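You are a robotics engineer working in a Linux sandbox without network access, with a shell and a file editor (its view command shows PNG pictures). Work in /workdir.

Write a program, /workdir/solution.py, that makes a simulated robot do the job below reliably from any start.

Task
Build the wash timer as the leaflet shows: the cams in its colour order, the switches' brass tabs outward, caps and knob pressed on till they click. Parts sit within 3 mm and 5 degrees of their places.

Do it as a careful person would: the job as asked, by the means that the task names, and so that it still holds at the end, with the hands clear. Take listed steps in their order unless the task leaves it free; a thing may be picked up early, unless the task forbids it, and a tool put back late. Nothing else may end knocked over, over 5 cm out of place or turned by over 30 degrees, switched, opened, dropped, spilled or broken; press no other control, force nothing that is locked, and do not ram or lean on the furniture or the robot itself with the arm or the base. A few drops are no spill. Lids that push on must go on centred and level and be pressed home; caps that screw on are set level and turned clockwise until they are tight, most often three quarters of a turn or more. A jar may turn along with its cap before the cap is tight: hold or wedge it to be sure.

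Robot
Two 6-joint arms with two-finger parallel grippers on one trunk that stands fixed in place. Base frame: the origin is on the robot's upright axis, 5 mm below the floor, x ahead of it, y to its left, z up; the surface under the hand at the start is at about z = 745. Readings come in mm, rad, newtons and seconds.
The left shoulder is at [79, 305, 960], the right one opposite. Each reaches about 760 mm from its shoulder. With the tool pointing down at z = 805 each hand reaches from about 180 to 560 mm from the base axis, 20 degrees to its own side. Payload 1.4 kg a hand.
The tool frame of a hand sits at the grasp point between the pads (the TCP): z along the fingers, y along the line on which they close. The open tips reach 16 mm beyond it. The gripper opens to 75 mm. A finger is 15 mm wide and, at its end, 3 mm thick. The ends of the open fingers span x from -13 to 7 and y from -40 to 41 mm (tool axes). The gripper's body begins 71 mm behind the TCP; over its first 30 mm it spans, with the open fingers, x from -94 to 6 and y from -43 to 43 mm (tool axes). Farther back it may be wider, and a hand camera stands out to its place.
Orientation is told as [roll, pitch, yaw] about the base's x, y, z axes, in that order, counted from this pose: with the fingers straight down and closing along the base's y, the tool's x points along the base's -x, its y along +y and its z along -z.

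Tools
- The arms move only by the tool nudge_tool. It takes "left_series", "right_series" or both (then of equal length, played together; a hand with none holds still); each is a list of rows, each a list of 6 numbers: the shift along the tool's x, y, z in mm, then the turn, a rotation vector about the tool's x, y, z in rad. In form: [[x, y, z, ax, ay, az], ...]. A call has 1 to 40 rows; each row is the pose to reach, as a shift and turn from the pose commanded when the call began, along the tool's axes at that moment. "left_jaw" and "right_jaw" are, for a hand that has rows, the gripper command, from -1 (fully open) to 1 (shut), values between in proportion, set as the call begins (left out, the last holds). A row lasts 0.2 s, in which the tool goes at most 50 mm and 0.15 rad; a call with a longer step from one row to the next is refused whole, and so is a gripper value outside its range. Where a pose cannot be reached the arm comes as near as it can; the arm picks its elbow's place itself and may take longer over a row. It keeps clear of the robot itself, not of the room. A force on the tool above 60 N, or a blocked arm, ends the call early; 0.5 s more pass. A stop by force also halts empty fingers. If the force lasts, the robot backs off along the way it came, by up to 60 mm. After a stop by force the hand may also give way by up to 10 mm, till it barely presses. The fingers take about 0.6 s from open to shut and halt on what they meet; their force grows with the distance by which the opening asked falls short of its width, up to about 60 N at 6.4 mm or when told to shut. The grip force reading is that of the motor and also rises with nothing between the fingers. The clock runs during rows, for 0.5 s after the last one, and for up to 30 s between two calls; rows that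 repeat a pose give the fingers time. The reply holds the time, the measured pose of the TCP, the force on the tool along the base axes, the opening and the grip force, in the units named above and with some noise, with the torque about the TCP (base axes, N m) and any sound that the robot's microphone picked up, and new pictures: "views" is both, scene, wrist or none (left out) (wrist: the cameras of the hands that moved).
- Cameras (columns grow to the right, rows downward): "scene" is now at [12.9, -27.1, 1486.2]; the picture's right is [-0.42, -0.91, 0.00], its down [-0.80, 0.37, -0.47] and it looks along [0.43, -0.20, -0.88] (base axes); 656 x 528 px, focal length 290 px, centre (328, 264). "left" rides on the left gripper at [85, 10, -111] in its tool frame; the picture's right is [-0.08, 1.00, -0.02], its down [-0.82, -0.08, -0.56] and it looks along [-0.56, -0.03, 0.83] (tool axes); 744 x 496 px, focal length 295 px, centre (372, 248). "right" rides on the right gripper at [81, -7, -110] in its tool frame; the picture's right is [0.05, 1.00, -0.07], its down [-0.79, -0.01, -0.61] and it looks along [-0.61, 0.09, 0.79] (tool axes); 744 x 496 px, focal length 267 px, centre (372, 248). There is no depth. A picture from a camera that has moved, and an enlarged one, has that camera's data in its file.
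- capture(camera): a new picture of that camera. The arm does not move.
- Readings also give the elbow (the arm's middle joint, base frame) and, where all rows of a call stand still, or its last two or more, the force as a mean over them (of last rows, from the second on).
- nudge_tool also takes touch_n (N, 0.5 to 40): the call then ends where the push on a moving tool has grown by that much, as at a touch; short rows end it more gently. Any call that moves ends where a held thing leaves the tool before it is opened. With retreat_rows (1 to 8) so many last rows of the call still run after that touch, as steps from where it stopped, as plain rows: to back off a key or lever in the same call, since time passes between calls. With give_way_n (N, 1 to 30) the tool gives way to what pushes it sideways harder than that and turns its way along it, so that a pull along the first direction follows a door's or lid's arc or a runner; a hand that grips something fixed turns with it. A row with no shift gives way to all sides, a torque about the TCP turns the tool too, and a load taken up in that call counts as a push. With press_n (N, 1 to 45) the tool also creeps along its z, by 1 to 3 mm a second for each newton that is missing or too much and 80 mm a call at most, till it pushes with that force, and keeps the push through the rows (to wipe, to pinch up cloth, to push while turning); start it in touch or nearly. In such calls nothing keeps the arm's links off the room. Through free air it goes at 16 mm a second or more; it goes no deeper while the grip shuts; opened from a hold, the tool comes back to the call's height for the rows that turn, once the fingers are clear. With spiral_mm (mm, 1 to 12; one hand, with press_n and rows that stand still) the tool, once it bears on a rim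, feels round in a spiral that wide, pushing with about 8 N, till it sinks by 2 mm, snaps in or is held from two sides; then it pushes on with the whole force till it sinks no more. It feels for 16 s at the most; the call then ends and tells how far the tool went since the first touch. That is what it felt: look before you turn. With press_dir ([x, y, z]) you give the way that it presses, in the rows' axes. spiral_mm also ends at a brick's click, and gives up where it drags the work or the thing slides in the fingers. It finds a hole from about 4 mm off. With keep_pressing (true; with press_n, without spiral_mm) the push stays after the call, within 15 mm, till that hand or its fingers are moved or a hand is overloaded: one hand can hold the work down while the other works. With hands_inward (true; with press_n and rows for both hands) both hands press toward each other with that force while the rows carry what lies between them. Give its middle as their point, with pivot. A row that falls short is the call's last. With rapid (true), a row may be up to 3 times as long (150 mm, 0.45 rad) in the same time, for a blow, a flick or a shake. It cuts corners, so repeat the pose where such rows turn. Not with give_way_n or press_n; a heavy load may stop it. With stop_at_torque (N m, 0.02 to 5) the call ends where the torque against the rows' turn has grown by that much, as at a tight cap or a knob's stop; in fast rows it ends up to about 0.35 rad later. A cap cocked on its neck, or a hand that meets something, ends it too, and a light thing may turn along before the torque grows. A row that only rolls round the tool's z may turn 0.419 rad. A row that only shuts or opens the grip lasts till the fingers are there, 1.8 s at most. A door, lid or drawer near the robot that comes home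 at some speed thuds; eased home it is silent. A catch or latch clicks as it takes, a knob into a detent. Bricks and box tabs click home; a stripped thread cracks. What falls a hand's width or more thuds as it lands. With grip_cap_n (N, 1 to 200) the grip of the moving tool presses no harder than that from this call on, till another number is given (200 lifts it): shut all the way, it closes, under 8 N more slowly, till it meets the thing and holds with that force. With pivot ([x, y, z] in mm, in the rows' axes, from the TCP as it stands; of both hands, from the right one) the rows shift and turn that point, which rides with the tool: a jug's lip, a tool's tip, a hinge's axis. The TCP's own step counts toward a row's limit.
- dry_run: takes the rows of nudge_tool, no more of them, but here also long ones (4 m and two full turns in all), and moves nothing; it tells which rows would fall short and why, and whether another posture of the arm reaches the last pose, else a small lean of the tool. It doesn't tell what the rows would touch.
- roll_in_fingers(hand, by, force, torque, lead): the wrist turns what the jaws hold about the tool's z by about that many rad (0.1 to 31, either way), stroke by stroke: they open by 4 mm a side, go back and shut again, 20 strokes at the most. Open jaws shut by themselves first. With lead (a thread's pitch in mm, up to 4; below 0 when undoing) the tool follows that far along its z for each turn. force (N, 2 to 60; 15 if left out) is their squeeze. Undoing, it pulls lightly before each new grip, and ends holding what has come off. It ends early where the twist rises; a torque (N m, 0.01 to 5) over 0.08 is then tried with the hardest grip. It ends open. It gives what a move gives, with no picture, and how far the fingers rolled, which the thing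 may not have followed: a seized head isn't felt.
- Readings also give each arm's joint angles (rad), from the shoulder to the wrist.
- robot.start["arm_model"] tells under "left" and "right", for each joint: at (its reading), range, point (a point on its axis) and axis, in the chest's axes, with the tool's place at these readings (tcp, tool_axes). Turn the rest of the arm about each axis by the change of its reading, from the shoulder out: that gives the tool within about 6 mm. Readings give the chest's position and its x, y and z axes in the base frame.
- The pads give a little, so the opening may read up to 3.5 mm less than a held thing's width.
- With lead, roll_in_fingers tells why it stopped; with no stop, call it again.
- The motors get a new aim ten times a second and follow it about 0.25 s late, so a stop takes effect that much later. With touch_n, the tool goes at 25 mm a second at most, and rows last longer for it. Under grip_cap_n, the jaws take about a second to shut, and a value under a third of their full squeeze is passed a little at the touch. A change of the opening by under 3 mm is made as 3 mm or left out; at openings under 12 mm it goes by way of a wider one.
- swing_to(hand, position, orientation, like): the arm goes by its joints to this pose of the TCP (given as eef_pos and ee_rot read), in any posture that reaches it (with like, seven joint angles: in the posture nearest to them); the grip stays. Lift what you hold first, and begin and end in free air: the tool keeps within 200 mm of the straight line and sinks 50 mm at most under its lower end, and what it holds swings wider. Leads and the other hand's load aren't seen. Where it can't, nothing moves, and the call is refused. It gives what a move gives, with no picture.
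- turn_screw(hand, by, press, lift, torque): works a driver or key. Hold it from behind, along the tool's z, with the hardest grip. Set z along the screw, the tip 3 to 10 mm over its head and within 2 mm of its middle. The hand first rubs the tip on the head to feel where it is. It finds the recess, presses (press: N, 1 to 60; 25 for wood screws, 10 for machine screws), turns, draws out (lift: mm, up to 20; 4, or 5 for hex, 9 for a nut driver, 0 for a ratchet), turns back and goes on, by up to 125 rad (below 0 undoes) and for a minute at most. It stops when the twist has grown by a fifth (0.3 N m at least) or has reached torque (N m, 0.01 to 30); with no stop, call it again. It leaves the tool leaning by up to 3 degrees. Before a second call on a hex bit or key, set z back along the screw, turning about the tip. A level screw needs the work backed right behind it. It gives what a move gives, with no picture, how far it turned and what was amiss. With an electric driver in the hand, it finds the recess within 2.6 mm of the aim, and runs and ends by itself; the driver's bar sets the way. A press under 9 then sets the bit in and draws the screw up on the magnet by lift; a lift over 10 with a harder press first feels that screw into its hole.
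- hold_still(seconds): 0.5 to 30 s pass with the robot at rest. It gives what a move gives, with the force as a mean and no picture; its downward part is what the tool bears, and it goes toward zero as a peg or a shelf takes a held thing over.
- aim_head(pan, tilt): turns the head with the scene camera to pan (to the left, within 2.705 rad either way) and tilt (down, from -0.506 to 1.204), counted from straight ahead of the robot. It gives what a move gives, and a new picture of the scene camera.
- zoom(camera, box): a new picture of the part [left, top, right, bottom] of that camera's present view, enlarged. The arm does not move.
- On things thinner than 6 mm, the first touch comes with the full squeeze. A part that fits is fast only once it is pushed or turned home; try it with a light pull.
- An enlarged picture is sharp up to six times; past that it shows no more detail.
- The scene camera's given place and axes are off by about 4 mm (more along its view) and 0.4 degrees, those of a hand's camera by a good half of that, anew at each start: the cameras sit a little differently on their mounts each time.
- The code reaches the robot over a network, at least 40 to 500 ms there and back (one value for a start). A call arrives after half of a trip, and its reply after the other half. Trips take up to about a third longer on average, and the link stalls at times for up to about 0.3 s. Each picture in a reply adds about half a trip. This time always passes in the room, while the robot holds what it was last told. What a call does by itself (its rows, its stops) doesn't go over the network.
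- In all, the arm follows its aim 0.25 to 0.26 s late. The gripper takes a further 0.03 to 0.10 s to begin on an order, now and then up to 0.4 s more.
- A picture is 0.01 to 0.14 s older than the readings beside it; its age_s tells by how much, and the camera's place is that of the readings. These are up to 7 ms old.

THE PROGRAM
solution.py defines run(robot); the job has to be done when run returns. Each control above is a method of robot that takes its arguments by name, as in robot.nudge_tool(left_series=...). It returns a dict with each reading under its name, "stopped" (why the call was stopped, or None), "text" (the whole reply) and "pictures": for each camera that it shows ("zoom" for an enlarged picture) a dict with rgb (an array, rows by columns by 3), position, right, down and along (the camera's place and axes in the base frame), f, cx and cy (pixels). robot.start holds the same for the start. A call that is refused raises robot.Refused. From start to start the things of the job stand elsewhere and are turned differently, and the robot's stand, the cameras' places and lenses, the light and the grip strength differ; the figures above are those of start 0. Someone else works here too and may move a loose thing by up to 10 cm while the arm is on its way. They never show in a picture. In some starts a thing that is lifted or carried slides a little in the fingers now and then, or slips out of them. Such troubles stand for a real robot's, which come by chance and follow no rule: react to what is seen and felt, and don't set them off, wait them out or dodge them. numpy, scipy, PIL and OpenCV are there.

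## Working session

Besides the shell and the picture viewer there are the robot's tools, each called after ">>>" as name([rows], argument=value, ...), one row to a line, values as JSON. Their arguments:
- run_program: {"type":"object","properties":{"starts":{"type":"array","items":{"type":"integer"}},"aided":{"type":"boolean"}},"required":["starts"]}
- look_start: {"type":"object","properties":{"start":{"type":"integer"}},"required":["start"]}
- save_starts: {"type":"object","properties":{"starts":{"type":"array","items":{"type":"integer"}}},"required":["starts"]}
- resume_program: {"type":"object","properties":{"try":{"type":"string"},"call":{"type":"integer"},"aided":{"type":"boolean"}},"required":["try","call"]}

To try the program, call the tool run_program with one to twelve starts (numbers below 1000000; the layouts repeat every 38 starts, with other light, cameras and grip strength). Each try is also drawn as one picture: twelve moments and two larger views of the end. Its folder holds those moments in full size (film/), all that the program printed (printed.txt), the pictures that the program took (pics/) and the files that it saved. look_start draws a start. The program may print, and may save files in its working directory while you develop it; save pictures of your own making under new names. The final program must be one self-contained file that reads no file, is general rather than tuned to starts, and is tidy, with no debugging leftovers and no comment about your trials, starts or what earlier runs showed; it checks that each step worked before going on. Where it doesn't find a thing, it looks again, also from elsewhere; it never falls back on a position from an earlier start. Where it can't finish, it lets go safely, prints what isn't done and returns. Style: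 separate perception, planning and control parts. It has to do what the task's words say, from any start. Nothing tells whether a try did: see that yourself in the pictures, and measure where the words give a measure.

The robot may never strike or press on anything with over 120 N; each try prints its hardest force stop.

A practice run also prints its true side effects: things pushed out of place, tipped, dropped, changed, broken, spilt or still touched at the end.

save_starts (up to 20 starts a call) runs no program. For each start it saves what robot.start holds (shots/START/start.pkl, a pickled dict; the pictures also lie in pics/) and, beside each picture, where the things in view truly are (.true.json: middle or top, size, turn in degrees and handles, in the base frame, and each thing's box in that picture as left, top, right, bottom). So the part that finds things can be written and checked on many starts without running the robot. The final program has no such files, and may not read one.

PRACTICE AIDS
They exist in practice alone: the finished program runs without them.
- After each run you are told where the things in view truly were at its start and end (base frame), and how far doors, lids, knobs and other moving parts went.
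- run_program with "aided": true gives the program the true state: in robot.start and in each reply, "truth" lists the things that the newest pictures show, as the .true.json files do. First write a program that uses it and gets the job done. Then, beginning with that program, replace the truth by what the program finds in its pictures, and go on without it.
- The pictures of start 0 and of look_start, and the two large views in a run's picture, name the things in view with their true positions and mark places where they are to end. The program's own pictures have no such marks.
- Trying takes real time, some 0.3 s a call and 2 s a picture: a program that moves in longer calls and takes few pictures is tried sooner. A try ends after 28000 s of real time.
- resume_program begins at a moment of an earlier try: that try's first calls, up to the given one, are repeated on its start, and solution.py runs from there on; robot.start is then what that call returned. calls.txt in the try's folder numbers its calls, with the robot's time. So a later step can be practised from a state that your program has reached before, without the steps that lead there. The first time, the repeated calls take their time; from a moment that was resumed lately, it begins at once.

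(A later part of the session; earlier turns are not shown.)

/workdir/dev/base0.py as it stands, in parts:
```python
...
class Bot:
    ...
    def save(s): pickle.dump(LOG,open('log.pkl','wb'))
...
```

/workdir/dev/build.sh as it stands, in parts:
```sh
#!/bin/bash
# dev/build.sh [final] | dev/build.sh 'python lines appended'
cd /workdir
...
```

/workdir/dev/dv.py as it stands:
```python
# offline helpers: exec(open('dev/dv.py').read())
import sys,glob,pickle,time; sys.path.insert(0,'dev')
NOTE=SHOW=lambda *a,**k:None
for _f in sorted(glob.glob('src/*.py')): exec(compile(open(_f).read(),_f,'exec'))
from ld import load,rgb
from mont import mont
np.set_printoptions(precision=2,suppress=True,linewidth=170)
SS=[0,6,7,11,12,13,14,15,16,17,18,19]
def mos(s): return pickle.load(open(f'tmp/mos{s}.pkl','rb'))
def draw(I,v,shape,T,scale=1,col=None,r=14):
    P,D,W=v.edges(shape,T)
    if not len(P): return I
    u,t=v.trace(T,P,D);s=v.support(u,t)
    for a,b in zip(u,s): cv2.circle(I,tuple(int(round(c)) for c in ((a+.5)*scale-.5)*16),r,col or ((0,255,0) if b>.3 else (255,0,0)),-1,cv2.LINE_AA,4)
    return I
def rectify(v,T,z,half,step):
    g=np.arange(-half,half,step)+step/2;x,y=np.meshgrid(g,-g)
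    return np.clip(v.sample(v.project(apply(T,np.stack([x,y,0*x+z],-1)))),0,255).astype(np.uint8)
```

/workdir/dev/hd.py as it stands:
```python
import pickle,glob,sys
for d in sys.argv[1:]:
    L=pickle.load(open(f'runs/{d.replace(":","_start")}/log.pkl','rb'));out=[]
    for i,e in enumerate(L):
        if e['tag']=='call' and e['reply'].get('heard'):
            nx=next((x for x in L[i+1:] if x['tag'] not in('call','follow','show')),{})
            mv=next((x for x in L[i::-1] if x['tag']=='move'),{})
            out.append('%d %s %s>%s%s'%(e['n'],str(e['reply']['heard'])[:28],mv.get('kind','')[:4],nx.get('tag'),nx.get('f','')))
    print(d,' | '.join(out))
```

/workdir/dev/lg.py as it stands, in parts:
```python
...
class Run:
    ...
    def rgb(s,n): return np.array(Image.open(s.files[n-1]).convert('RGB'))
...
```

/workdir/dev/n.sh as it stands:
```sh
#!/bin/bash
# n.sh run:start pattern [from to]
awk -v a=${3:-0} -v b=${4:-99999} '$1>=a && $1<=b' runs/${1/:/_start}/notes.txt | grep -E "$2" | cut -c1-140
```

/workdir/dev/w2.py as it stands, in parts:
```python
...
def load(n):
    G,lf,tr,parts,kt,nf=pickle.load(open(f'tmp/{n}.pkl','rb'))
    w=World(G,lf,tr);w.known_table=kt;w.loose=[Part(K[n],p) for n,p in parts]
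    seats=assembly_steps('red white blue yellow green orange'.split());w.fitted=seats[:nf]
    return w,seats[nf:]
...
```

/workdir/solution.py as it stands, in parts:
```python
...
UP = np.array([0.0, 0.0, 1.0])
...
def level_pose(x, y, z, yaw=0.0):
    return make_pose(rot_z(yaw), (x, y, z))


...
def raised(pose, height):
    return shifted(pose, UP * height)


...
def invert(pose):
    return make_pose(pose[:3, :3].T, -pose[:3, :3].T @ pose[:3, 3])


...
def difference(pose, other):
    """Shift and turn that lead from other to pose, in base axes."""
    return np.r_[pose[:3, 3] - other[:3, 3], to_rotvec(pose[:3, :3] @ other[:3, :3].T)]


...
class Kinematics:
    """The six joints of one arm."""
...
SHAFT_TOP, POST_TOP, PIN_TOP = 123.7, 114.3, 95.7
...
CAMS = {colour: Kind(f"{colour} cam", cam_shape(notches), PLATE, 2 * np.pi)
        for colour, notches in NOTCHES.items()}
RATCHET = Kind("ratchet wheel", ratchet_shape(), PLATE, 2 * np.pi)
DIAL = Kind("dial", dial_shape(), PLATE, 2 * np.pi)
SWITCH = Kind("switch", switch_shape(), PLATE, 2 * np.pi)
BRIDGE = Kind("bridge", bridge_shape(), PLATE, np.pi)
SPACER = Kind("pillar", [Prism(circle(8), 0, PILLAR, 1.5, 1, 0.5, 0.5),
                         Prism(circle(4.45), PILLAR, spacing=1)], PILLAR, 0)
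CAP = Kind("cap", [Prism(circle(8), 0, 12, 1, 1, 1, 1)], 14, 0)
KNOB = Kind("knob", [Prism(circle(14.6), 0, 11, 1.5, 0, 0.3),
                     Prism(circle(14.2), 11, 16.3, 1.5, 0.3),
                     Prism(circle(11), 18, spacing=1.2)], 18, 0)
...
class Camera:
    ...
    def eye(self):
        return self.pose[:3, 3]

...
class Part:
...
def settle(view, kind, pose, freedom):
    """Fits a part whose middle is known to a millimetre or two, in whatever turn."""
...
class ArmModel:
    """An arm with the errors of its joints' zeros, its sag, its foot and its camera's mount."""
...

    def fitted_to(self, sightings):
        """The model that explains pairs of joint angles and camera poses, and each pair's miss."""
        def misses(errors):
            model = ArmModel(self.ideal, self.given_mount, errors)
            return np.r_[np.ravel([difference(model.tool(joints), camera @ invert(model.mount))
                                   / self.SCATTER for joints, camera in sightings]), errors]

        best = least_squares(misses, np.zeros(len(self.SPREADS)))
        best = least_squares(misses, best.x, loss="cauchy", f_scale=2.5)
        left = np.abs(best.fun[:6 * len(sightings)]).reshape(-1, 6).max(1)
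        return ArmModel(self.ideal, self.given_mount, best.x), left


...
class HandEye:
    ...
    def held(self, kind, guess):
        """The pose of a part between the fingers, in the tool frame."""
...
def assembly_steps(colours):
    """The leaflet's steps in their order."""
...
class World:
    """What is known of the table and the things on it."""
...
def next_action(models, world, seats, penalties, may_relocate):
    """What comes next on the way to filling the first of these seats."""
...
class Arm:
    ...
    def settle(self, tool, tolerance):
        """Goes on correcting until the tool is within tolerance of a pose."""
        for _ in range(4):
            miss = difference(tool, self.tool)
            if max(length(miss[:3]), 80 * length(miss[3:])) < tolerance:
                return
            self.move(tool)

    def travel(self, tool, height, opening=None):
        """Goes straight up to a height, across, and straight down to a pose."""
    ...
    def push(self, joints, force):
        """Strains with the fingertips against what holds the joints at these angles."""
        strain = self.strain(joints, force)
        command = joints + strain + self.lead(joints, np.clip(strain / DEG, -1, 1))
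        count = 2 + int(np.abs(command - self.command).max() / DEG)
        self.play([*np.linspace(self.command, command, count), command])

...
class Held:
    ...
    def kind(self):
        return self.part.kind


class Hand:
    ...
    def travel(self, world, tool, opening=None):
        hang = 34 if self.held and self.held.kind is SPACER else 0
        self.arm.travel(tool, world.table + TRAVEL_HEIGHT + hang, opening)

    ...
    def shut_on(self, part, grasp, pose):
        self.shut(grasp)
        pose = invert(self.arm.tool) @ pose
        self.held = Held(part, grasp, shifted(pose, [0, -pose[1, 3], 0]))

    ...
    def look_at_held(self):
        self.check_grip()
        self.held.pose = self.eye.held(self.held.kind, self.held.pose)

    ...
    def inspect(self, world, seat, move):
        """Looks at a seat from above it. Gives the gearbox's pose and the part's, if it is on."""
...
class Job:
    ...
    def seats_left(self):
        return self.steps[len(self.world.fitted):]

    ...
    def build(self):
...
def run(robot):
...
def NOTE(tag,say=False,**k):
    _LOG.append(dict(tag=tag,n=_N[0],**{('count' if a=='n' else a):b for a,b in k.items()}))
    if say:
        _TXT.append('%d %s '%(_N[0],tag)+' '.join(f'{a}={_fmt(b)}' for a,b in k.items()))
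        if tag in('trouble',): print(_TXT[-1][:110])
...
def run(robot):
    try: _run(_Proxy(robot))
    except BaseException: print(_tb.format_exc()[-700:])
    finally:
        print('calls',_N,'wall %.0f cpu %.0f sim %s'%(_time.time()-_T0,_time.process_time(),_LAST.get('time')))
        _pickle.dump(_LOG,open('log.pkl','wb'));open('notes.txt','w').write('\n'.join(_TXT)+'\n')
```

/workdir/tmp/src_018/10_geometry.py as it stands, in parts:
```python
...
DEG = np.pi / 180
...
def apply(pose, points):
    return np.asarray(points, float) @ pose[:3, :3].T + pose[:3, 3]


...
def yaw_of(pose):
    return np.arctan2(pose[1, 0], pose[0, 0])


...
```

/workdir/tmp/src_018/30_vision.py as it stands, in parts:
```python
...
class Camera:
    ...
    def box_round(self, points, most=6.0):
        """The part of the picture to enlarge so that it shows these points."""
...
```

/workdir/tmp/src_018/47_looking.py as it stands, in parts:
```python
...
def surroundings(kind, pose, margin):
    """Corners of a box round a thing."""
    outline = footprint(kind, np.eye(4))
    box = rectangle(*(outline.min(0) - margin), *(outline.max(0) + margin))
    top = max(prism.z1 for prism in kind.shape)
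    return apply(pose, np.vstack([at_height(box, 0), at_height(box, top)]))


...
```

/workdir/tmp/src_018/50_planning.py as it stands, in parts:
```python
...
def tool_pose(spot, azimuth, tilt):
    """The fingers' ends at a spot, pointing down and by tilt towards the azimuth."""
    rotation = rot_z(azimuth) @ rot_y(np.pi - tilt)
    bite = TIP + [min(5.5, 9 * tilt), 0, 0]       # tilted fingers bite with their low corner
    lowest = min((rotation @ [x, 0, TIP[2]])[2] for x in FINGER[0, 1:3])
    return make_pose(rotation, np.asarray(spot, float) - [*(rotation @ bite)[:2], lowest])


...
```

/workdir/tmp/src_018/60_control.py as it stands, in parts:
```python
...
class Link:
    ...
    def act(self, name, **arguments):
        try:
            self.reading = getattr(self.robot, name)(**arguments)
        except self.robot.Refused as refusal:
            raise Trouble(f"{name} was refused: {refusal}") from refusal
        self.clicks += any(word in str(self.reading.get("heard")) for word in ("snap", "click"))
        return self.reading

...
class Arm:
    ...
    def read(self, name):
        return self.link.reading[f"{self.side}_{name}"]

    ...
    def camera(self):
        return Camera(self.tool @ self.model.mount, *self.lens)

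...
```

```bash
cd /workdir && cat > dev/hd3.py <<'E'
exec(open('dev/lg.py').read())
rows=[]
for d in sys.argv[1:]:
    L=Run(d).L;mv=None
    for i,e in enumerate(L):
        if e['tag']=='move': mv=e
        if e['tag']=='tapped': tp=e;i0=i
        if e['tag']=='lowered' and mv['kind'] in('cap','knob'):
            s='';home=-10.3 if mv['kind']=='cap' else -11.7;seen=False;f=99
            for x in L[i0:i]:
                if x['tag']=='call':
                    seen=bool(x['reply'].get('heard'));q=x['reply'][mv['side']+'_joint angles']
                if x['tag']=='press':
                    s+=' %5.1f%s'%(tp['at'][2]-2+x['at'][2]-home,'*' if seen else ' ')
                    if seen: f=x['f']
            rows.append((mv['kind'],f,'%-7s'%d,'el%3d'%(q[3]/DEG),'%5.1f |'%(tp['at'][2]-home),s,'| end %.1f'%e['at'][2]))
for r in sorted(rows,key=lambda r:r[:2]): print(r[0],*r[2:])
E
python3 dev/hd3.py 014:{2,3,6,7,9,10,11,12} 018:{4,5,15,16,17,18,1}; dev/n.sh 018:4 . 1017 1032
```

```text
cap 014:10  el 93   0.8 |   -1.2*  -1.6  | end -0.4
cap 014:11  el 84   2.8 |   -1.5*  -2.4  | end 0.2
cap 014:11  el 41   3.4 |    1.3*  -0.4  | end 1.2
cap 018:16  el 97   4.1 |   -1.3*  -1.9  | end -1.5
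cap 014:2   el 78   0.9 |   -5.8   -7.5*  -8.8  | end -7.0
cap 014:2   el118   4.3 |    2.9    1.6*   0.5  | end 1.1
cap 018:4   el 65   1.7 |    1.2   -0.6*  -2.3  | end -1.5
cap 018:4   el 77   4.1 |    1.7   -0.6*  -2.5  | end 0.3
cap 014:3   el 71   0.8 |   -0.0   -0.5   -3.2*  -5.1  | end -1.9
cap 014:3   el 95   1.8 |    1.1    0.1   -1.7*  -6.5  | end -0.4
cap 014:12  el 99   0.9 |   -0.5   -1.2   -4.1*  -6.2  | end -1.4
cap 018:17  el115   2.8 |    0.9    0.8   -1.5*  -4.2  | end -0.4
cap 018:18  el 61   5.3 |   -0.4   -0.9   -3.0*  -7.3  | end -1.0
cap 018:18  el 80   3.2 |   -0.4   -1.3   -3.7*  -7.0  | end -2.0
cap 014:6   el 69   1.7 |    0.8   -0.9   -2.2   -9.3* | end 0.6
cap 014:6   el 68   3.2 |    0.6   -1.0   -2.8   -7.0* | end -0.8
cap 014:7   el 86   1.1 |   -0.1   -1.4   -2.9   -6.7* | end -0.5
cap 018:15  el 69  -3.0 |   -3.6   -4.5   -8.0  -12.4* | end -3.5
cap 018:16  el 37   3.6 |   -3.6   -5.4   -9.8  -13.0* | end -3.2
cap 018:17  el 59   1.2 |    0.8    0.7    0.3   -7.7* | end -0.9
cap 014:7   el 32   2.9 |   -0.8   -3.6   -7.9  -15.8  -18.8* | end -0.8
cap 014:9   el 96   3.5 |   -0.6   -1.2   -2.6   -4.2   -8.4* | end -1.1
cap 014:12  el 35   4.5 |    0.9   -0.8   -3.0   -8.4  -11.0* | end -0.2
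cap 014:9   el 67   5.1 |    0.3   -1.1   -3.4   -6.9  -11.7  -13.0* | end 0.4
cap 018:5   el 71   5.9 |    0.4   -1.4   -3.5   -5.9  -10.8  -13.0* | end 0.0
cap 018:5   el 54   1.4 |    0.3   -1.3   -2.7   -6.2  -11.6  -15.2* | end -1.8
cap 018:15  el 79   1.9 |   -0.7   -2.8   -3.8   -6.7  -10.3  -12.5* | end -2.0
cap 014:10  el 46   0.2 |   -1.0  | end 1.2
cap 018:1   el 83   0.6 |   -0.3   -1.6   -3.3   -6.8  -11.9  -15.8  -16.6  -18.6  | end -1.5
knob 018:17  el 91   6.8 |    0.5*   0.5  | end -0.3
knob 014:7   el 45   2.1 |   -0.8   -3.0*  -6.3  | end 0.6
knob 014:11  el 52   3.5 |    1.3   -0.4*  -2.1  | end 2.0
knob 018:16  el 63   3.9 |    0.3   -1.3   -4.1*  -6.2  | end -0.2
knob 014:2   el101   4.4 |    1.4    1.2    0.0   -5.3* | end -0.0
knob 014:3   el 87   5.2 |    1.4    0.2   -0.8   -4.0   -7.6* | end 0.0
knob 014:6   el 70   6.5 |    1.7    0.8   -1.9   -3.5   -9.4* | end 1.0
knob 014:9   el 86   5.4 |    2.1    0.8   -1.1   -3.7   -8.6* | end 1.2
knob 014:12  el 72   6.0 |    1.8    1.0   -0.9   -5.0   -8.3* | end 0.5
knob 014:10  el 57   6.4 |    0.3   -0.7   -2.9   -5.4  -10.4  -12.6* | end 0.2
knob 018:4   el 49   1.5 |    0.0   -0.5   -2.0   -8.4  -12.9  -20.5* | end -11.5
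knob 018:5   el 68   3.7 |    0.6   -0.6   -3.3   -5.3  -10.9  -13.5* | end -0.7
knob 018:15  el 42   6.0 |    1.7    0.2   -1.8   -5.1  -10.5  -12.9* | end 1.0
knob 018:18  el 74   2.4 |    1.2    0.8   -0.0   -6.6   -6.6   -8.3* | end 0.3
1017   (held pic 416 score 0.95)
1018   (gearbox pic 417 score 0.91)
1018 tapped kind=knob at=[-0.11 -0.49 -10.2 -1.01 -0.79 0.24] az=[0.51 0.86]
1019 press f=6 at=[-1.27 1.51 0.51 0.03 -0.15 0.11] F=[6.30 4.80 12.8]
1020 press f=12 at=[-1.58 1.02 0.03 -0.11 0.02 0.24] F=[0.80 1.60 17.0]
1021 press f=19 at=[-2.22 -0.32 -1.51 -0.58 0.38 0.21] F=[-4.30 -3.90 21.5]
1022 press f=26 at=[-3.97 -2.49 -7.93 -1.38 1.20 0.17] F=[0.80 0.60 27.9]
1023 press f=32 at=[-6.40 -2.50 -12.4 -1.73 1.58 0.36] F=[6.40 4.70 34.9]
1024 TEXT heard: snap
1024 press f=38 at=[-7.00 -3.26 -20.0 -2.20 2.17 0.09] F=[-0.30 0.10 35.4]
1025 TEXT heard: pop
1025 lowered at=[-1.38 -1.75 -11.5 -1.86 -0.90 0.07]
1027 TEXT heard: snap
1028   (gearbox pic 418 score 0.93)
1029   (seated pic 419 score 0.91)
1029 seated kind=knob score=0.91 at=[-0.21 0.14 -0.11 0.40 0.01 -0.05]
```

```bash
cd /workdir && python3 - <<'E'
import pickle
L=pickle.load(open('runs/018_start1/log.pkl','rb'))
for e in L:
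    if e['tag']=='call' and e['n'] in(764,765,766,767,768): print(e['n'],e['name'],e['reply'].get('time'),list(e['reply'].keys()) if e['name']!='nudge_tool' else (e['reply']['right_contact_force'],e['reply']['right_eef_pos']), [p.get('position') for p in e['reply']['pictures'].values()])
L=pickle.load(open('runs/018_start4/log.pkl','rb'))
for e in L:
    if e['tag']=='call' and 1015<e['n']<1030 and e['name']=='nudge_tool': print(e['n'],e['name'],e['reply'].get('time'),e['reply']['right_contact_force'],e['reply']['right_eef_pos'],e['reply']['right_gripper_width'],e['reply'].get('heard'))
E
sed -n 763,769p runs/018_start1/calls.txt | cut -c1-200; ls runs/018_start1; cat src/47_looking.py
```

```text
764 nudge_tool 1148.3 ([-5.1, -0.1, 1.0], [483.8, -250.0, 879.0]) []
765 nudge_tool 1150.2 ([-5.2, -1.4, 2.0], [484.0, -249.5, 872.5]) []
766 zoom None ['stopped', '5.00 times; it has an f, cx and cy of its own', 'pictures'] [array([ 379.5, -223.6,  956.2])]
767 zoom None ['stopped', '1.00 times; it has an f, cx and cy of its own', 'pictures'] [array([ 379.5, -223.6,  956.2])]
768 nudge_tool 1152.4 ([1.3, -0.9, 11.1], [484.2, -249.0, 870.4]) []
1016 nudge_tool 1789.2 [-2.3, -3.3, 1.5] [441.9, -7.3, 875.4] 28.0 None
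1019 nudge_tool 1791.6 [6.3, 4.8, 12.8] [440.6, -7.5, 873.6] 28.0 None
1020 nudge_tool 1793.3 [0.8, 1.6, 17.0] [440.2, -8.2, 872.9] 28.0 None
1021 nudge_tool 1794.9 [-4.3, -3.9, 21.5] [439.5, -8.8, 872.0] 28.0 None
1022 nudge_tool 1796.5 [0.8, 0.6, 27.9] [437.3, -10.9, 865.6] 28.0 None
1023 nudge_tool 1798.2 [6.4, 4.7, 34.9] [436.1, -11.6, 862.2] 28.0 None
1024 nudge_tool 1799.8 [-0.3, 0.1, 35.4] [435.0, -12.2, 854.6] 28.4 snap
1025 nudge_tool 1803.8 [-0.2, -0.3, -0.6] [442.0, -7.4, 865.0] 28.2 pop
1026 nudge_tool 1805.0 [5.5, 4.9, 1.3] [440.9, -8.1, 864.8] 38.2 None
1027 nudge_tool 1807.0 [-7.7, -7.6, -1.4] [449.6, -0.2, 887.7] 38.2 snap
763 1146.2 s zoom
764 1148.3 s nudge_tool
765 1150.2 s nudge_tool
766 1150.3 s zoom
767 1150.5 s zoom
768 1152.4 s nudge_tool
769 1153.8 s nudge_tool
calls.txt
film
film.png
log.pkl
notes.txt
pics
printed.txt
solution.py


# ==================================================================================================
# PERCEPTION: looking with the head and with the hands
# ==================================================================================================

def surroundings(kind, pose, margin):
    """Corners of a box round a thing."""
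    outline = footprint(kind, np.eye(4))
    box = rectangle(*(outline.min(0) - margin), *(outline.max(0) + margin))
    top = max(prism.z1 for prism in kind.shape)
    return apply(pose, np.vstack([at_height(box, 0), at_height(box, top)]))


class HeadEye:
    """What the head camera tells."""

    ZOOM = 4

    def __init__(self, link):
        self.link = link

    def view(self):
        """One sharp view of the table, pieced together from enlarged pictures."""
        wide = self.link.picture("scene")
        rgb = np.asarray(wide["rgb"], np.float32)
        height, width = (extent // self.ZOOM for extent in rgb.shape[:2])
        top = height // 6

        def tile(x, y):
            picture = self.link.picture("scene", (x, y, x + width, y + height))
            sharp = cv2.resize(np.float32(picture["rgb"]), (self.ZOOM * width, self.ZOOM * height))
            small = cv2.resize(sharp, (width, height), interpolation=cv2.INTER_AREA)
            gain = np.median((rgb[y:y + height, x:x + width] + 1) / (small + 1), (0, 1))
            return np.clip(sharp * gain, 0, 255).astype(np.uint8)

        mosaic = np.vstack([np.hstack([tile(column * width, top + row * height)
                                       for column in range(self.ZOOM)]) for row in range(3)])
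        return View(dict(wide, rgb=mosaic, f=wide["f"] * self.ZOOM, cx=wide["cx"] * self.ZOOM,
                         cy=(wide["cy"] - top) * self.ZOOM))

    def turn(self, pan):
        """Turns the head by this much from where it looked at the start."""
        start = self.link.robot.start["head pan, tilt"]
        if abs(self.link.reading["head pan, tilt"][0] - start[0] - pan) > 0.05:
            self.link.act("aim_head", pan=start[0] + pan, tilt=start[1])

    def gearbox_unmoved(self, world):
        wide = View(self.link.picture("scene"))
        box = wide.box_round(surroundings(GEARBOX, world.gearbox, 10), self.ZOOM)
        match = fit(View(self.link.picture("scene", box)), assembly_shape(world.fitted),
                    world.gearbox, LYING)
        NOTE("unmoved", True, score=match.score, d=difference(match.pose, world.gearbox))  # DEV
        return match.score > 0.5 and length(difference(match.pose, world.gearbox)[:2]) < 2


class HandEye:
    """What the camera of one hand tells."""

    def __init__(self, arm):
        self.arm = arm

    def view(self, points, blockers=(), zoom=5.0):
        """An enlarged view of some points, taken when the arm has come to rest."""
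        arm = self.arm
        for last_try in (False, False, True):
            camera = arm.camera
            picture = arm.link.picture(arm.side, camera.box_round(points, zoom))
            crept = length(picture["position"] - apply(arm.read_pose, arm.model.given_mount[:3, 3]))
            if crept < 1.3 or last_try:
                break
            arm.link.act("hold_still", seconds=0.5)
        hand = [hull_planes(piece) for piece in apply(arm.tool, hand_solids(arm.opening))]
        return View(picture, camera.pose, [*hand, *blockers])

    def own_place(self, gearbox):
        """The camera's pose, told from how the gearbox looks from here."""
        view = self.view(surroundings(GEARBOX, gearbox, 45))
        match = track(view, GEARBOX.shape, gearbox, 60, [30, 30, 30, 0.1, 0.1, 0.1],
                      turns=(-0.08, 0, 0.08))
        SHOW("own", view, GEARBOX.shape, match)  # DEV
        return Match(gearbox @ invert(match.pose) @ view.pose, match.score)

    def gearbox(self, guess, seats, held, reach):
        """The gearbox within reach of a guess, with these seats filled and that part in the hand."""
        blockers = solids_of(held.kind.shape, self.arm.tool @ held.pose) if held else []
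        view, shape = self.view(surroundings(GEARBOX, guess, reach), blockers), assembly_shape(seats)
        match = track(view, shape, guess, reach, [5, 5, 5, 0.005, 0.005, 0.05])
        SHOW("gearbox", view, shape, match, guess=guess, seats=len(seats))  # DEV
        if match.score < 0.47:
            raise Trouble("the gearbox is not where it was")
        return match.pose

    def lying(self, part, reach, others):
        """The pose of a part on the table, among other loose parts."""
        kind, freedom = part.kind, [5, 5, 5, 0.01, 0.01, 0.05]
        pillars = [solid for other in others if other.kind is SPACER and kind is not SPACER
                   for solid in solids_of(SPACER.shape, other.pose)]
        view = self.view(surroundings(kind, part.pose, reach + 3), pillars)
        guess = find_near(view, part, reach) if reach > 10 else part.pose
        match = track(view, kind.shape, guess, 8, freedom, depths=(-8, 0, 8))
        again = settle(view, kind, match.pose, freedom)
        match = again if again.score > match.score + 0.04 else match
        SHOW("lying", view, part.kind.shape, match, guess=part.pose, kind=part.kind.name)  # DEV
        if match.score < 0.5:
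            raise Trouble(f"the {part.kind.name} is not where it was")
        return match.pose

    def seated(self, gearbox, seats, seat, turn):
        """How the part on a seat sits, in the gearbox's frame; seats are those filled before."""
        poses = [gearbox @ level_pose(seat.x, 0, z, turn) for z in np.arange(seat.z, seat.entry + 4, 3)]
        shape = [prism for prism in assembly_shape(seats) if prism.z1 > seat.z + 1]
        for guesses in (poses[:1], poses):
            corners = np.vstack([surroundings(seat.kind, pose, 8) for pose in guesses])
            view = self.view(corners, solids_of(shape, gearbox))
            match = ranked(fit(view, seat.kind.shape, pose, [0.7, 0.7, 3, 0.02, 0.02, 0.1],
                               narrowing(view, pose, error)) for pose in guesses for error in (1, 3))[0]
            if match.score > 0.7:
                break
        SHOW("seated", view, seat.kind.shape, match, guess=poses[0], kind=seat.kind.name)  # DEV
        return Match(invert(gearbox) @ match.pose, match.score)

    def is_free(self, held, spot):
        """Whether nothing lies where the held part is to be set down."""
        outline = footprint(held.kind, spot)
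        grid = np.stack(np.meshgrid(*map(np.arange, outline.min(0) - 4, outline.max(0) + 4)), -1)
        points = at_height(grid[distance_to(outline, grid) < 2], spot[2, 3] + 4)
        view = self.view(points, solids_of(held.kind.shape, self.arm.tool @ held.pose), 2)
        seen = np.all([view.sees(points + shift) for shift in at_height(circle(9)[::8], 0)], 0)
        edges = length(view.sample(view.project(points), view.field(0))) > 0.8
        SHOW("free", view, held.kind.shape, Match(spot, (edges & seen).sum()), kind=held.kind.name, seen=seen.mean())  # DEV
        return (edges & seen).sum() < 35

    def held(self, kind, guess):
        """The pose of a part between the fingers, in the tool frame."""
        tool = self.arm.tool
        view = self.view(surroundings(kind, tool @ guess, 6))
        match = track(view, kind.shape, tool @ guess, 6, [3, 2, 3, 0.02, 0.1, 0.06], tool[:3, :3])
        SHOW("held", view, kind.shape, match, guess=tool @ guess, kind=kind.name, tool=tool, opening=self.arm.opening)  # DEV
        if match.score < 0.3:
            raise Trouble(f"the {kind.name} does not sit in the fingers as it should")
        return invert(tool) @ match.pose
```

```bash
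cd /workdir && cat dev/build.sh && cat > dev/res.py <<'E'
# res.py run:start call expfile -> solution.py that restores the Job at that call and runs experiment(job)
import sys,pickle,base64,subprocess
L=pickle.load(open('runs/%s/log.pkl'%sys.argv[1].replace(':','_start'),'rb'));n=int(sys.argv[2])
S={e['side']:(e['mount'],e['sightings']) for e in L if e['tag']=='sightings' and e['n']<=n}
W=[e for e in L if e['tag']=='world' and e['n']<=n][-1];W0=[e for e in L if e['tag']=='world'][0]
subprocess.run(['dev/build.sh'])
open('solution.py','a').write(f'''
import base64 as _b
_S,_W,_HOMES=_pickle.loads(_b.b64decode({base64.b64encode(pickle.dumps((S,W,W0['trays'])))!r}))
def _restore(robot):
    job=Job(robot);K={{k.name:k for k in [*CAMS.values(),RATCHET,DIAL,SWITCH,BRIDGE,SPACER,CAP,KNOB]}}
    for s,(m,si) in _S.items(): job.hands[s].arm.model=ArmModel(Kinematics(s),m).fitted_to(si)[0]
    job.steps=assembly_steps('red white blue yellow green orange'.split())
    job.world=World(_W['gearbox'],_W['leaflet'],_W['trays'],[Part(K[n],p) for n,p in _W['loose']],job.steps[:_W['fitted']],known_table=_W['known'])
    return job
def _run(robot): experiment(_restore(robot))
'''+open(sys.argv[3]).read())
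E
cat > tmp/x1.py <<'E'
def experiment(job):
    w=job.world;hand=job.hands['right'];arm=hand.arm;seat=job.seats_left[0];link=job.link
    move=next_action(job.models,w,job.seats_left,0,False)
    hand.travel(w,w.gearbox @ level_pose(seat.x, 0, SHAFT_TOP + 40, move.turn) @ move.grasp.pose,30)
    gearbox,pose=hand.inspect(w,seat,move)
    tool = gearbox @ level_pose(*pose[:3, 3], move.turn) @ move.grasp.pose
    arm.settle(raised(tool, seat.kind.height + 4), 2.0)
    arm.move(raised(tool, 1), speed=20, free=False)
    hand.shut_on(move.part, move.grasp, gearbox @ pose)
    hand.look_at_held()
    j=arm.joints;t0=arm.tool
    def st(tag):
        h=link.reading.get('heard');F=link.reading['right_contact_force']
        NOTE(tag,True,heard=h,F=np.array(F),at=difference(arm.tool,t0)[:3]);return h
    def look(tag):
        try:
            hand.look_at_held();g=hand.eye.gearbox(gearbox,w.fitted,hand.held,15)
            NOTE(tag,True,at=difference(invert(g)@arm.tool@hand.held.pose,level_pose(seat.x,0,seat.z,move.turn))/[1,1,1,DEG,DEG,DEG],inhand=hand.held.pose[:3,3])
        except Trouble as t: NOTE(tag,True,t=str(t))
    look('start')
    for rep in range(4):
        for f in (2,4,6,8,11):
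            arm.push(j,UP*f)
            if st('pull%d'%f) or arm.tool[2,3]>t0[2,3]+5: break
        look('pulled')
        for f in (0,3,6,9,12,15,18,21,24,27,30,33,36,40,44,48,52,56):
            try: arm.push(j,-UP*f)
            except Trouble as t: NOTE('stop',True,t=str(t));return
            h=st('press%d'%f)
            if h or f in(6,24,48): look('pressed')
            if h: break
        arm.push(j,-UP*2);st('ease')
E
python3 dev/res.py 018:1 778 tmp/x1.py; sed -n 776,779p runs/018_start1/calls.txt
```

```text
#!/bin/bash
# dev/build.sh [final] | dev/build.sh 'python lines appended'
cd /workdir
if [ "$1" = final ]; then cat src/*.py | grep -v '# DEV$' > solution.py
else (cat src/*.py; echo "DEV_STEPS=range(20);DEV_BEFORE=DEV_AFTER=lambda job:None"; echo -e "$1"; cat dev/hook.py) > solution.py; fi
python3 -c "import solution" && wc -l solution.py
2491 solution.py
776 1166.5 s nudge_tool
777 1167.7 s nudge_tool
778 1169.7 s nudge_tool
779 1169.8 s zoom
```

>>> resume_program(try="018_start1", call=778)

```text
start 1: the program ran to its end; ended at 1238 s after 63 calls; force stops 1, the hardest at 60 N; side effects: timer bridge is still touched; timer cap is still touched; picture: runs/019_start1/film.png
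truly, at the start (base frame, mm): timer gearbox middle [401.0, -236.0, 808.0], turned -12.0 degrees; ratchet wheel middle [439.0, -83.0, 754.0], turned -43.0 degrees; red cam middle [445.0, -4.0, 754.0], turned 62.0 degrees; switch block middle [189.0, -617.0, 750.0], turned -22.0 degrees; white cam middle [361.0, -70.0, 754.0], turned -151.0 degrees; switch block middle [305.0, -602.0, 754.0], turned -42.0 degrees; blue cam middle [290.0, 9.0, 750.0], turned 15.0 degrees; switch block middle [309.0, -504.0, 754.0], turned -74.0 degrees; yellow cam middle [567.0, -19.0, 754.0], turned -115.0 degrees; switch block middle [362.0, -545.0, 754.0], turned 33.0 degrees; green cam middle [451.0, 175.0, 750.0], turned -74.0 degrees; switch block middle [204.0, -488.0, 750.0], turned 147.0 degrees; orange cam middle [507.0, 17.0, 754.0], turned 131.0 degrees; switch block middle [376.0, -610.0, 754.0], turned -56.0 degrees; pillar middle [439.0, -485.0, 779.0], turned 171.0 degrees; pillar middle [358.0, -478.0, 779.0], turned -83.0 degrees
truly, at the end (base frame, mm): timer gearbox middle [401.0, -236.0, 808.0], turned -12.0 degrees; switch block middle [449.0, -246.0, 828.0], turned -12.0 degrees; green cam middle [400.0, -235.0, 828.0], turned -13.0 degrees; switch block middle [449.0, -246.0, 836.0], turned -12.0 degrees; orange cam middle [400.0, -235.0, 836.0], turned -13.0 degrees; pillar middle [315.0, -216.0, 813.0], turned -126.0 degrees; bridge plate middle [400.0, -235.0, 846.0], turned 168.0 degrees; programme dial middle [544.0, 156.0, 750.0], turned -1.0 degrees; retaining cap middle [475.0, -254.0, 859.0], turned 104.0 degrees; timer knob middle [385.0, -672.0, 759.0], turned 29.0 degrees; timer leaflet middle [712.0, -384.0, 879.0], turned -95.0 degrees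; cam tray middle [476.0, 4.0, 753.0], turned -98.0 degrees; switch tray middle [386.0, -575.0, 756.0], turned -101.0 degrees
calls [63, 21] wall 2552 cpu 6 sim 1237.5
```

```bash
cd /workdir && grep -v "pic " runs/019_start1/notes.txt | cut -c1-150
```

```text
7 seated kind=cap score=0.98 at=[0.20 0.20 0.45 -0.03 -0.08 0.72]
15 start at=[0.26 0.15 0.38 -0.17 0.20 0.88] inhand=[-2.43 0.09 20.5]
16 pull2 heard=None F=[-2.50 -0.10 -3.40] at=[0.03 -0.75 0.99]
17 pull4 heard=None F=[0.80 -0.10 -3.70] at=[2.25 -0.55 11.2]
19 pulled at=[2.82 1.09 11.0 0.23 -1.28 0.99] inhand=[-2.70 0.11 20.8]
20 press0 heard=None F=[-4.00 0.50 1.40] at=[3.86 0.62 10.9]
21 press3 heard=None F=[1.90 0.90 8.70] at=[3.86 -0.70 6.48]
22 press6 heard=None F=[3.60 0.60 13.4] at=[3.68 0.14 5.21]
24 pressed at=[3.39 1.16 7.48 0.17 -0.83 1.02] inhand=[-2.65 0.12 20.8]
25 press9 heard=None F=[3.60 -0.20 15.5] at=[3.53 0.21 4.44]
26 press12 heard=None F=[3.10 -0.50 18.2] at=[3.10 -0.51 3.17]
27 press15 heard=None F=[1.00 -0.20 20.1] at=[3.64 -0.36 2.45]
28 press18 heard=None F=[2.10 -0.20 21.0] at=[2.65 -1.39 -0.17]
29 press21 heard=None F=[1.60 -0.40 20.1] at=[6.66 -2.85 -7.63]
30 press24 heard=None F=[0.90 -0.60 21.6] at=[8.80 -3.52 -11.2]
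32 pressed at=[15.6 0.36 -3.32 -0.73 1.67 0.51] inhand=[-4.25 0.10 19.9]
33 press27 heard=None F=[-1.80 -0.70 23.7] at=[8.28 -2.07 -12.8]
34 press30 heard=None F=[0.80 0.00 26.4] at=[7.88 -4.49 -15.5]
35 press33 heard=None F=[4.40 -0.70 28.3] at=[7.69 -2.56 -17.5]
36 press36 heard=None F=[5.80 -0.50 30.0] at=[7.63 -3.82 -18.3]
37 press40 heard=None F=[2.80 0.10 33.0] at=[7.16 -5.04 -19.5]
38 press44 heard=None F=[5.70 0.00 37.0] at=[7.35 -5.04 -20.7]
39 press48 heard=None F=[4.00 0.50 40.2] at=[7.54 -4.12 -21.5]
41 pressed at=[17.4 -1.02 -10.7 -1.08 4.39 0.08] inhand=[-3.77 0.28 19.0]
42 press52 heard=None F=[7.00 0.40 44.5] at=[7.33 -4.02 -22.3]
43 press56 heard=None F=[7.50 -0.50 47.5] at=[7.34 -2.35 -23.5]
44 ease heard=None F=[-3.10 -0.80 1.60] at=[11.7 -4.77 -4.35]
45 pull2 heard=None F=[1.60 0.70 -3.50] at=[11.8 -2.45 0.91]
46 pull4 heard=None F=[0.60 -1.10 -3.60] at=[9.66 -0.91 12.0]
48 pulled at=[9.79 2.38 16.1 0.79 2.68 0.52] inhand=[-2.60 0.25 17.7]
49 press0 heard=None F=[0.50 -1.00 1.90] at=[8.61 1.22 11.3]
50 press3 heard=None F=[1.90 0.80 5.40] at=[4.04 -1.59 2.71]
51 press6 heard=None F=[2.40 0.90 10.7] at=[1.91 -2.86 1.20]
53 pressed at=[-0.27 -0.00 6.24 0.04 5.18 0.76] inhand=[-2.32 0.24 17.3]
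54 press9 heard=None F=[-0.10 -0.30 11.0] at=[-1.28 -1.04 -0.15]
55 press12 heard=None F=[0.40 0.80 14.5] at=[-1.75 -1.00 -1.16]
56 press15 heard=None F=[-2.80 -1.00 17.7] at=[-1.86 -1.43 -1.94]
57 press18 heard=None F=[-1.60 -0.10 21.2] at=[-2.72 -0.66 -3.18]
58 press21 heard=None F=[1.40 0.60 22.8] at=[-4.24 -1.57 -4.76]
59 press24 heard=None F=[-1.10 -0.80 25.6] at=[-4.93 -0.92 -5.23]
61 pressed at=[-4.28 -0.74 5.29 -0.07 6.01 0.61] inhand=[-1.29 0.21 16.2]
62 press27 heard=None F=[0.70 -0.60 26.7] at=[-5.61 -1.79 -8.65]
63 TEXT stops so far: 1, the hardest at 60 N | stopped in row 3 (right hand): the force on the tool passed its limit at 60 N (the readings are from af
63 stop t=the right arm stopped short: stopped in row 3 (right hand): the force on the tool passed its limit at 60 N (the readings are from after the 
```

```bash
cd /workdir && cat dev/mont.py | head -20; python3 - <<'E'
exec(open('dev/lg.py').read())
r=Run('018:1');Is=[r.rgb(n) for n in (342,351,354,355,356)]
r=Run('018:17');ns=[n for n,e in r.shows.items() if e['what']=='seated' and e.get('kind')=='cap'];Is+=[r.rgb(ns[0])]
Is=[cv2.resize(I,(540,360)) for I in Is]
Image.fromarray(np.vstack([np.hstack(Is[:3]),np.hstack(Is[3:])])).save('tmp/m.png')
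E
grep -n "CAP = \|KNOB = " -A4 src/20_shapes.py
```

```text
import sys, numpy as np
from PIL import Image
def mont(ims,cols,out,scale=1.0):
    ims=[np.array(Image.open(f).convert('RGB')) if isinstance(f,str) else f for f in ims]
    H=max(i.shape[0] for i in ims);W=max(i.shape[1] for i in ims)
    rows=(len(ims)+cols-1)//cols
    M=np.zeros((rows*H,cols*W,3),np.uint8)
    for k,i in enumerate(ims):
        if i.ndim==2: i=np.dstack([i]*3)
        M[k//cols*H:k//cols*H+i.shape[0],k%cols*W:k%cols*W+i.shape[1]]=i
    im=Image.fromarray(M)
    if scale!=1: im=im.resize((int(im.width*scale),int(im.height*scale)),Image.LANCZOS)
    im.save(out)
if __name__=='__main__':
    mont(sys.argv[3:],int(sys.argv[1]),'tmp/m.png',float(sys.argv[2]))
203:CAP = Kind("cap", [Prism(circle(8), 0, 12, 1, 1, 1, 1)], 14, 0)
204:KNOB = Kind("knob", [Prism(circle(14.6), 0, 11, 1.5, 0, 0.3),
205-                     Prism(circle(14.2), 11, 16.3, 1.5, 0.3),
206-                     Prism(circle(11), 18, spacing=1.2)], 18, 0)
207-
208-
```

View /workdir/tmp/m.png

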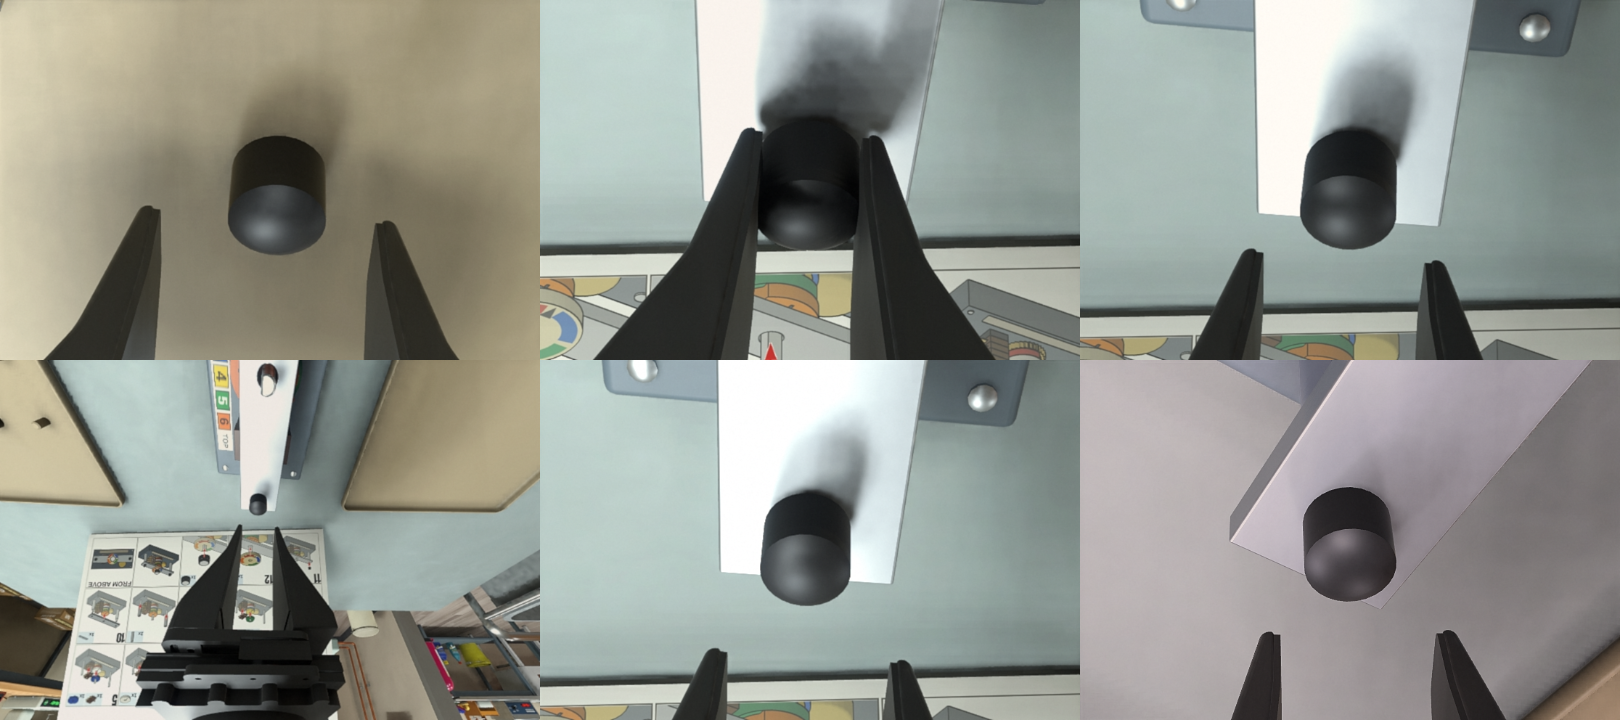

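```bash
cd /workdir && cat > tmp/x0.py <<'E'
def setup(job,grip=True):
    global w,hand,arm,seat,link,move,gearbox,pose,tool,j,t0
    w=job.world;hand=job.hands['right'];arm=hand.arm;seat=job.seats_left[0];link=job.link
    move=next_action(job.models,w,job.seats_left,0,False)
    hand.travel(w,w.gearbox @ level_pose(seat.x, 0, SHAFT_TOP + 40, move.turn) @ move.grasp.pose,30)
    gearbox,pose=hand.inspect(w,seat,move)
    tool = gearbox @ level_pose(*pose[:3, 3], move.turn) @ move.grasp.pose
    tru('before')
    if grip:
        arm.settle(raised(tool, seat.kind.height + 4), 2.0)
        arm.move(raised(tool, grip), speed=20, free=False)
        hand.shut_on(move.part, move.grasp, gearbox @ pose)
        hand.look_at_held()
    j=arm.joints;t0=arm.tool
def st(tag):
    h=link.reading.get('heard');F=link.reading['right_contact_force']
    NOTE(tag,True,heard=h,F=np.array(F),at=difference(arm.tool,t0)[:3]);return h
def tru(tag):
    box=arm.camera.box_round(surroundings(seat.kind,gearbox@seat.pose,5),6)
    r=link.robot.zoom(camera='right',box=[float(b) for b in box])
    T=[t for t in r.get('truth',[]) if any(k in str(t.get('name',t)) for k in('cap','bridge'))]
    NOTE(tag,True,T=[{k:v for k,v in t.items() if k not in('box','size','handles')} for t in T])
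E
cat tmp/x0.py - > tmp/x1.py <<'E'
def experiment(job):
    setup(job,3)
    st('gripped');tru('gripped');NOTE('inhand',True,p=hand.held.pose[:3,3])
    for f in (2,4,6,8,10,12,15,18,21,24,27,30,33,36,40,44):
        arm.push(j,-UP*f);h=st('press%d'%f)
        if h or f in(6,12,18,24,33,44): tru('p')
        if h: break
E
python3 dev/res.py 018:1 778 tmp/x1.py
```

```text
2491 solution.py
```

>>> resume_program(try="018_start1", call=778, aided=true)

```text
start 1: the program ran to its end; ended at 1203 s after 35 calls; force stops 0; side effects: timer bridge is still touched; timer cap is still touched; picture: runs/020_start1/film.png
truly, at the start (base frame, mm): timer gearbox middle [401.0, -236.0, 808.0], turned -12.0 degrees; ratchet wheel middle [439.0, -83.0, 754.0], turned -43.0 degrees; red cam middle [445.0, -4.0, 754.0], turned 62.0 degrees; switch block middle [189.0, -617.0, 750.0], turned -22.0 degrees; white cam middle [361.0, -70.0, 754.0], turned -151.0 degrees; switch block middle [305.0, -602.0, 754.0], turned -42.0 degrees; blue cam middle [290.0, 9.0, 750.0], turned 15.0 degrees; switch block middle [309.0, -504.0, 754.0], turned -74.0 degrees; yellow cam middle [567.0, -19.0, 754.0], turned -115.0 degrees; switch block middle [362.0, -545.0, 754.0], turned 33.0 degrees; green cam middle [451.0, 175.0, 750.0], turned -74.0 degrees; switch block middle [204.0, -488.0, 750.0], turned 147.0 degrees; orange cam middle [507.0, 17.0, 754.0], turned 131.0 degrees; switch block middle [376.0, -610.0, 754.0], turned -56.0 degrees; pillar middle [439.0, -485.0, 779.0], turned 171.0 degrees; pillar middle [358.0, -478.0, 779.0], turned -83.0 degrees
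truly, at the end (base frame, mm): timer gearbox middle [401.0, -236.0, 808.0], turned -12.0 degrees; switch block middle [449.0, -246.0, 828.0], turned -12.0 degrees; green cam middle [400.0, -235.0, 828.0], turned -13.0 degrees; switch block middle [449.0, -246.0, 836.0], turned -12.0 degrees; orange cam middle [400.0, -235.0, 836.0], turned -13.0 degrees; pillar middle [315.0, -216.0, 813.0], turned -126.0 degrees; bridge plate middle [400.0, -235.0, 846.0], turned 168.0 degrees; programme dial middle [544.0, 156.0, 750.0], turned -1.0 degrees; retaining cap middle [486.0, -254.0, 857.0], turned 102.0 degrees; timer knob middle [385.0, -672.0, 759.0], turned 29.0 degrees; timer leaflet middle [712.0, -384.0, 879.0], turned -95.0 degrees; cam tray middle [476.0, 4.0, 753.0], turned -98.0 degrees; switch tray middle [386.0, -575.0, 756.0], turned -101.0 degrees
calls [35, 13] wall 278 cpu 2 sim 1202.8
```

```bash
cd /workdir && grep -v "pic " runs/020_start1/notes.txt | cut -c1-260
```

```text
7 seated kind=cap score=0.96 at=[0.23 0.17 0.34 -0.00 -0.09 1.06]
8 before T=[{'name': 'bridge plate', 'centre': [400.0, -235.0, 846.0], 'yaw': 168.0, 'tilt': 0, 'foot_top_z': [842.0, 850.0]}, {'name': 'retaining cap', 'centre': [486.0, -254.0, 858.0], 'yaw': 99.0, 'tilt': 0, 'foot_top_z': [851.0, 865.0]}]
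12 gripped heard=None F=[0.50 0.80 0.20] at=[0.00 0.00 0.00]
13 gripped T=[{'name': 'bridge plate', 'centre': [400.0, -235.0, 846.0], 'yaw': 168.0, 'tilt': 0, 'foot_top_z': [842.0, 850.0]}, {'name': 'retaining cap', 'centre': [487.0, -254.0, 858.0], 'yaw': 100.0, 'tilt': 1, 'foot_top_z': [851.0, 866.0]}]
13 inhand p=[-1.12 -0.02 22.3]
14 press2 heard=None F=[2.40 0.50 4.50] at=[1.19 0.69 0.37]
15 press4 heard=None F=[1.40 0.10 7.30] at=[1.70 0.78 -0.41]
16 press6 heard=None F=[0.30 -0.30 8.80] at=[1.02 0.74 -1.28]
17 p T=[{'name': 'bridge plate', 'centre': [400.0, -235.0, 846.0], 'yaw': 168.0, 'tilt': 0, 'foot_top_z': [842.0, 850.0]}, {'name': 'retaining cap', 'centre': [486.0, -254.0, 858.0], 'yaw': 100.0, 'tilt': 1, 'foot_top_z': [851.0, 866.0]}]
18 press8 heard=None F=[0.50 -0.20 10.7] at=[1.18 -0.73 -1.28]
19 press10 heard=None F=[3.40 -0.80 13.5] at=[1.26 -0.69 -2.05]
20 press12 heard=None F=[-1.30 -1.00 13.8] at=[0.54 0.30 -2.55]
21 p T=[{'name': 'bridge plate', 'centre': [400.0, -235.0, 846.0], 'yaw': 168.0, 'tilt': 0, 'foot_top_z': [842.0, 850.0]}, {'name': 'retaining cap', 'centre': [486.0, -254.0, 858.0], 'yaw': 100.0, 'tilt': 1, 'foot_top_z': [851.0, 865.0]}]
22 press15 heard=None F=[2.70 0.60 18.2] at=[0.38 0.33 -3.32]
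23 press18 heard=None F=[1.10 0.00 20.6] at=[0.60 -1.12 -4.05]
24 p T=[{'name': 'bridge plate', 'centre': [400.0, -235.0, 846.0], 'yaw': 168.0, 'tilt': 0, 'foot_top_z': [842.0, 850.0]}, {'name': 'retaining cap', 'centre': [486.0, -254.0, 858.0], 'yaw': 100.0, 'tilt': 1, 'foot_top_z': [851.0, 865.0]}]
25 press21 heard=None F=[1.40 -0.30 21.5] at=[-1.37 -1.35 -6.26]
26 press24 heard=None F=[-0.60 -1.20 24.7] at=[-1.51 -1.41 -6.89]
27 p T=[{'name': 'bridge plate', 'centre': [400.0, -235.0, 846.0], 'yaw': 168.0, 'tilt': 0, 'foot_top_z': [842.0, 850.0]}, {'name': 'retaining cap', 'centre': [486.0, -254.0, 858.0], 'yaw': 100.0, 'tilt': 1, 'foot_top_z': [851.0, 865.0]}]
28 press27 heard=None F=[1.50 -0.50 27.6] at=[-1.83 -1.65 -8.43]
29 press30 heard=None F=[0.70 0.20 28.2] at=[-2.61 -1.78 -11.9]
30 press33 heard=None F=[3.70 -0.80 31.0] at=[-2.99 -0.35 -12.8]
31 p T=[{'name': 'bridge plate', 'centre': [400.0, -235.0, 846.0], 'yaw': 168.0, 'tilt': 0, 'foot_top_z': [842.0, 850.0]}, {'name': 'retaining cap', 'centre': [486.0, -254.0, 858.0], 'yaw': 100.0, 'tilt': 0, 'foot_top_z': [851.0, 865.0]}]
32 press36 heard=None F=[-0.70 -0.80 32.9] at=[-3.31 -0.76 -14.3]
33 press40 heard=None F=[0.40 0.20 35.5] at=[-4.04 -2.40 -15.9]
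34 TEXT heard: snap
34 press44 heard=snap F=[3.50 -0.70 38.0] at=[-3.70 -2.45 -21.1]
35 p T=[{'name': 'bridge plate', 'centre': [400.0, -235.0, 846.0], 'yaw': 168.0, 'tilt': 0, 'foot_top_z': [842.0, 850.0]}, {'name': 'retaining cap', 'centre': [486.0, -254.0, 857.0], 'yaw': 102.0, 'tilt': 0, 'foot_top_z': [850.0, 864.0]}]
```

```bash
cd /workdir && cat >> tmp/x0.py <<'E'
def ontop(job):
    global j,t0
    setup(job,0)
    top = apply(gearbox @ pose, [0, 0, seat.kind.height])
    tool = tool_pose(top, yaw_of(gearbox) + move.turn + move.grasp.azimuth, move.grasp.tilt)
    hand.travel(w, raised(tool, 20), 0)
    arm.settle(raised(tool, 5), 1.5)
    arm.move(raised(tool, -4), speed=20, free=False)
    j=arm.joints;t0=arm.tool;tru('on')
E
cat tmp/x0.py - > tmp/x1.py <<'E'
def experiment(job):
    ontop(job)
    for f in (10,20,25,28,31,34,37,40,43,45):
        r=link.act('nudge_tool',right_series=[[0]*6]*8,press_n=f,press_dir=(arm.tool[:3,:3].T@-UP).tolist());h=st('press%d'%f)
        if h or f in(20,34,45): tru('p')
        if h: break
    link.act('hold_still',seconds=1);st('after')
E
python3 dev/res.py 018:1 778 tmp/x1.py
```

```text
2491 solution.py
```

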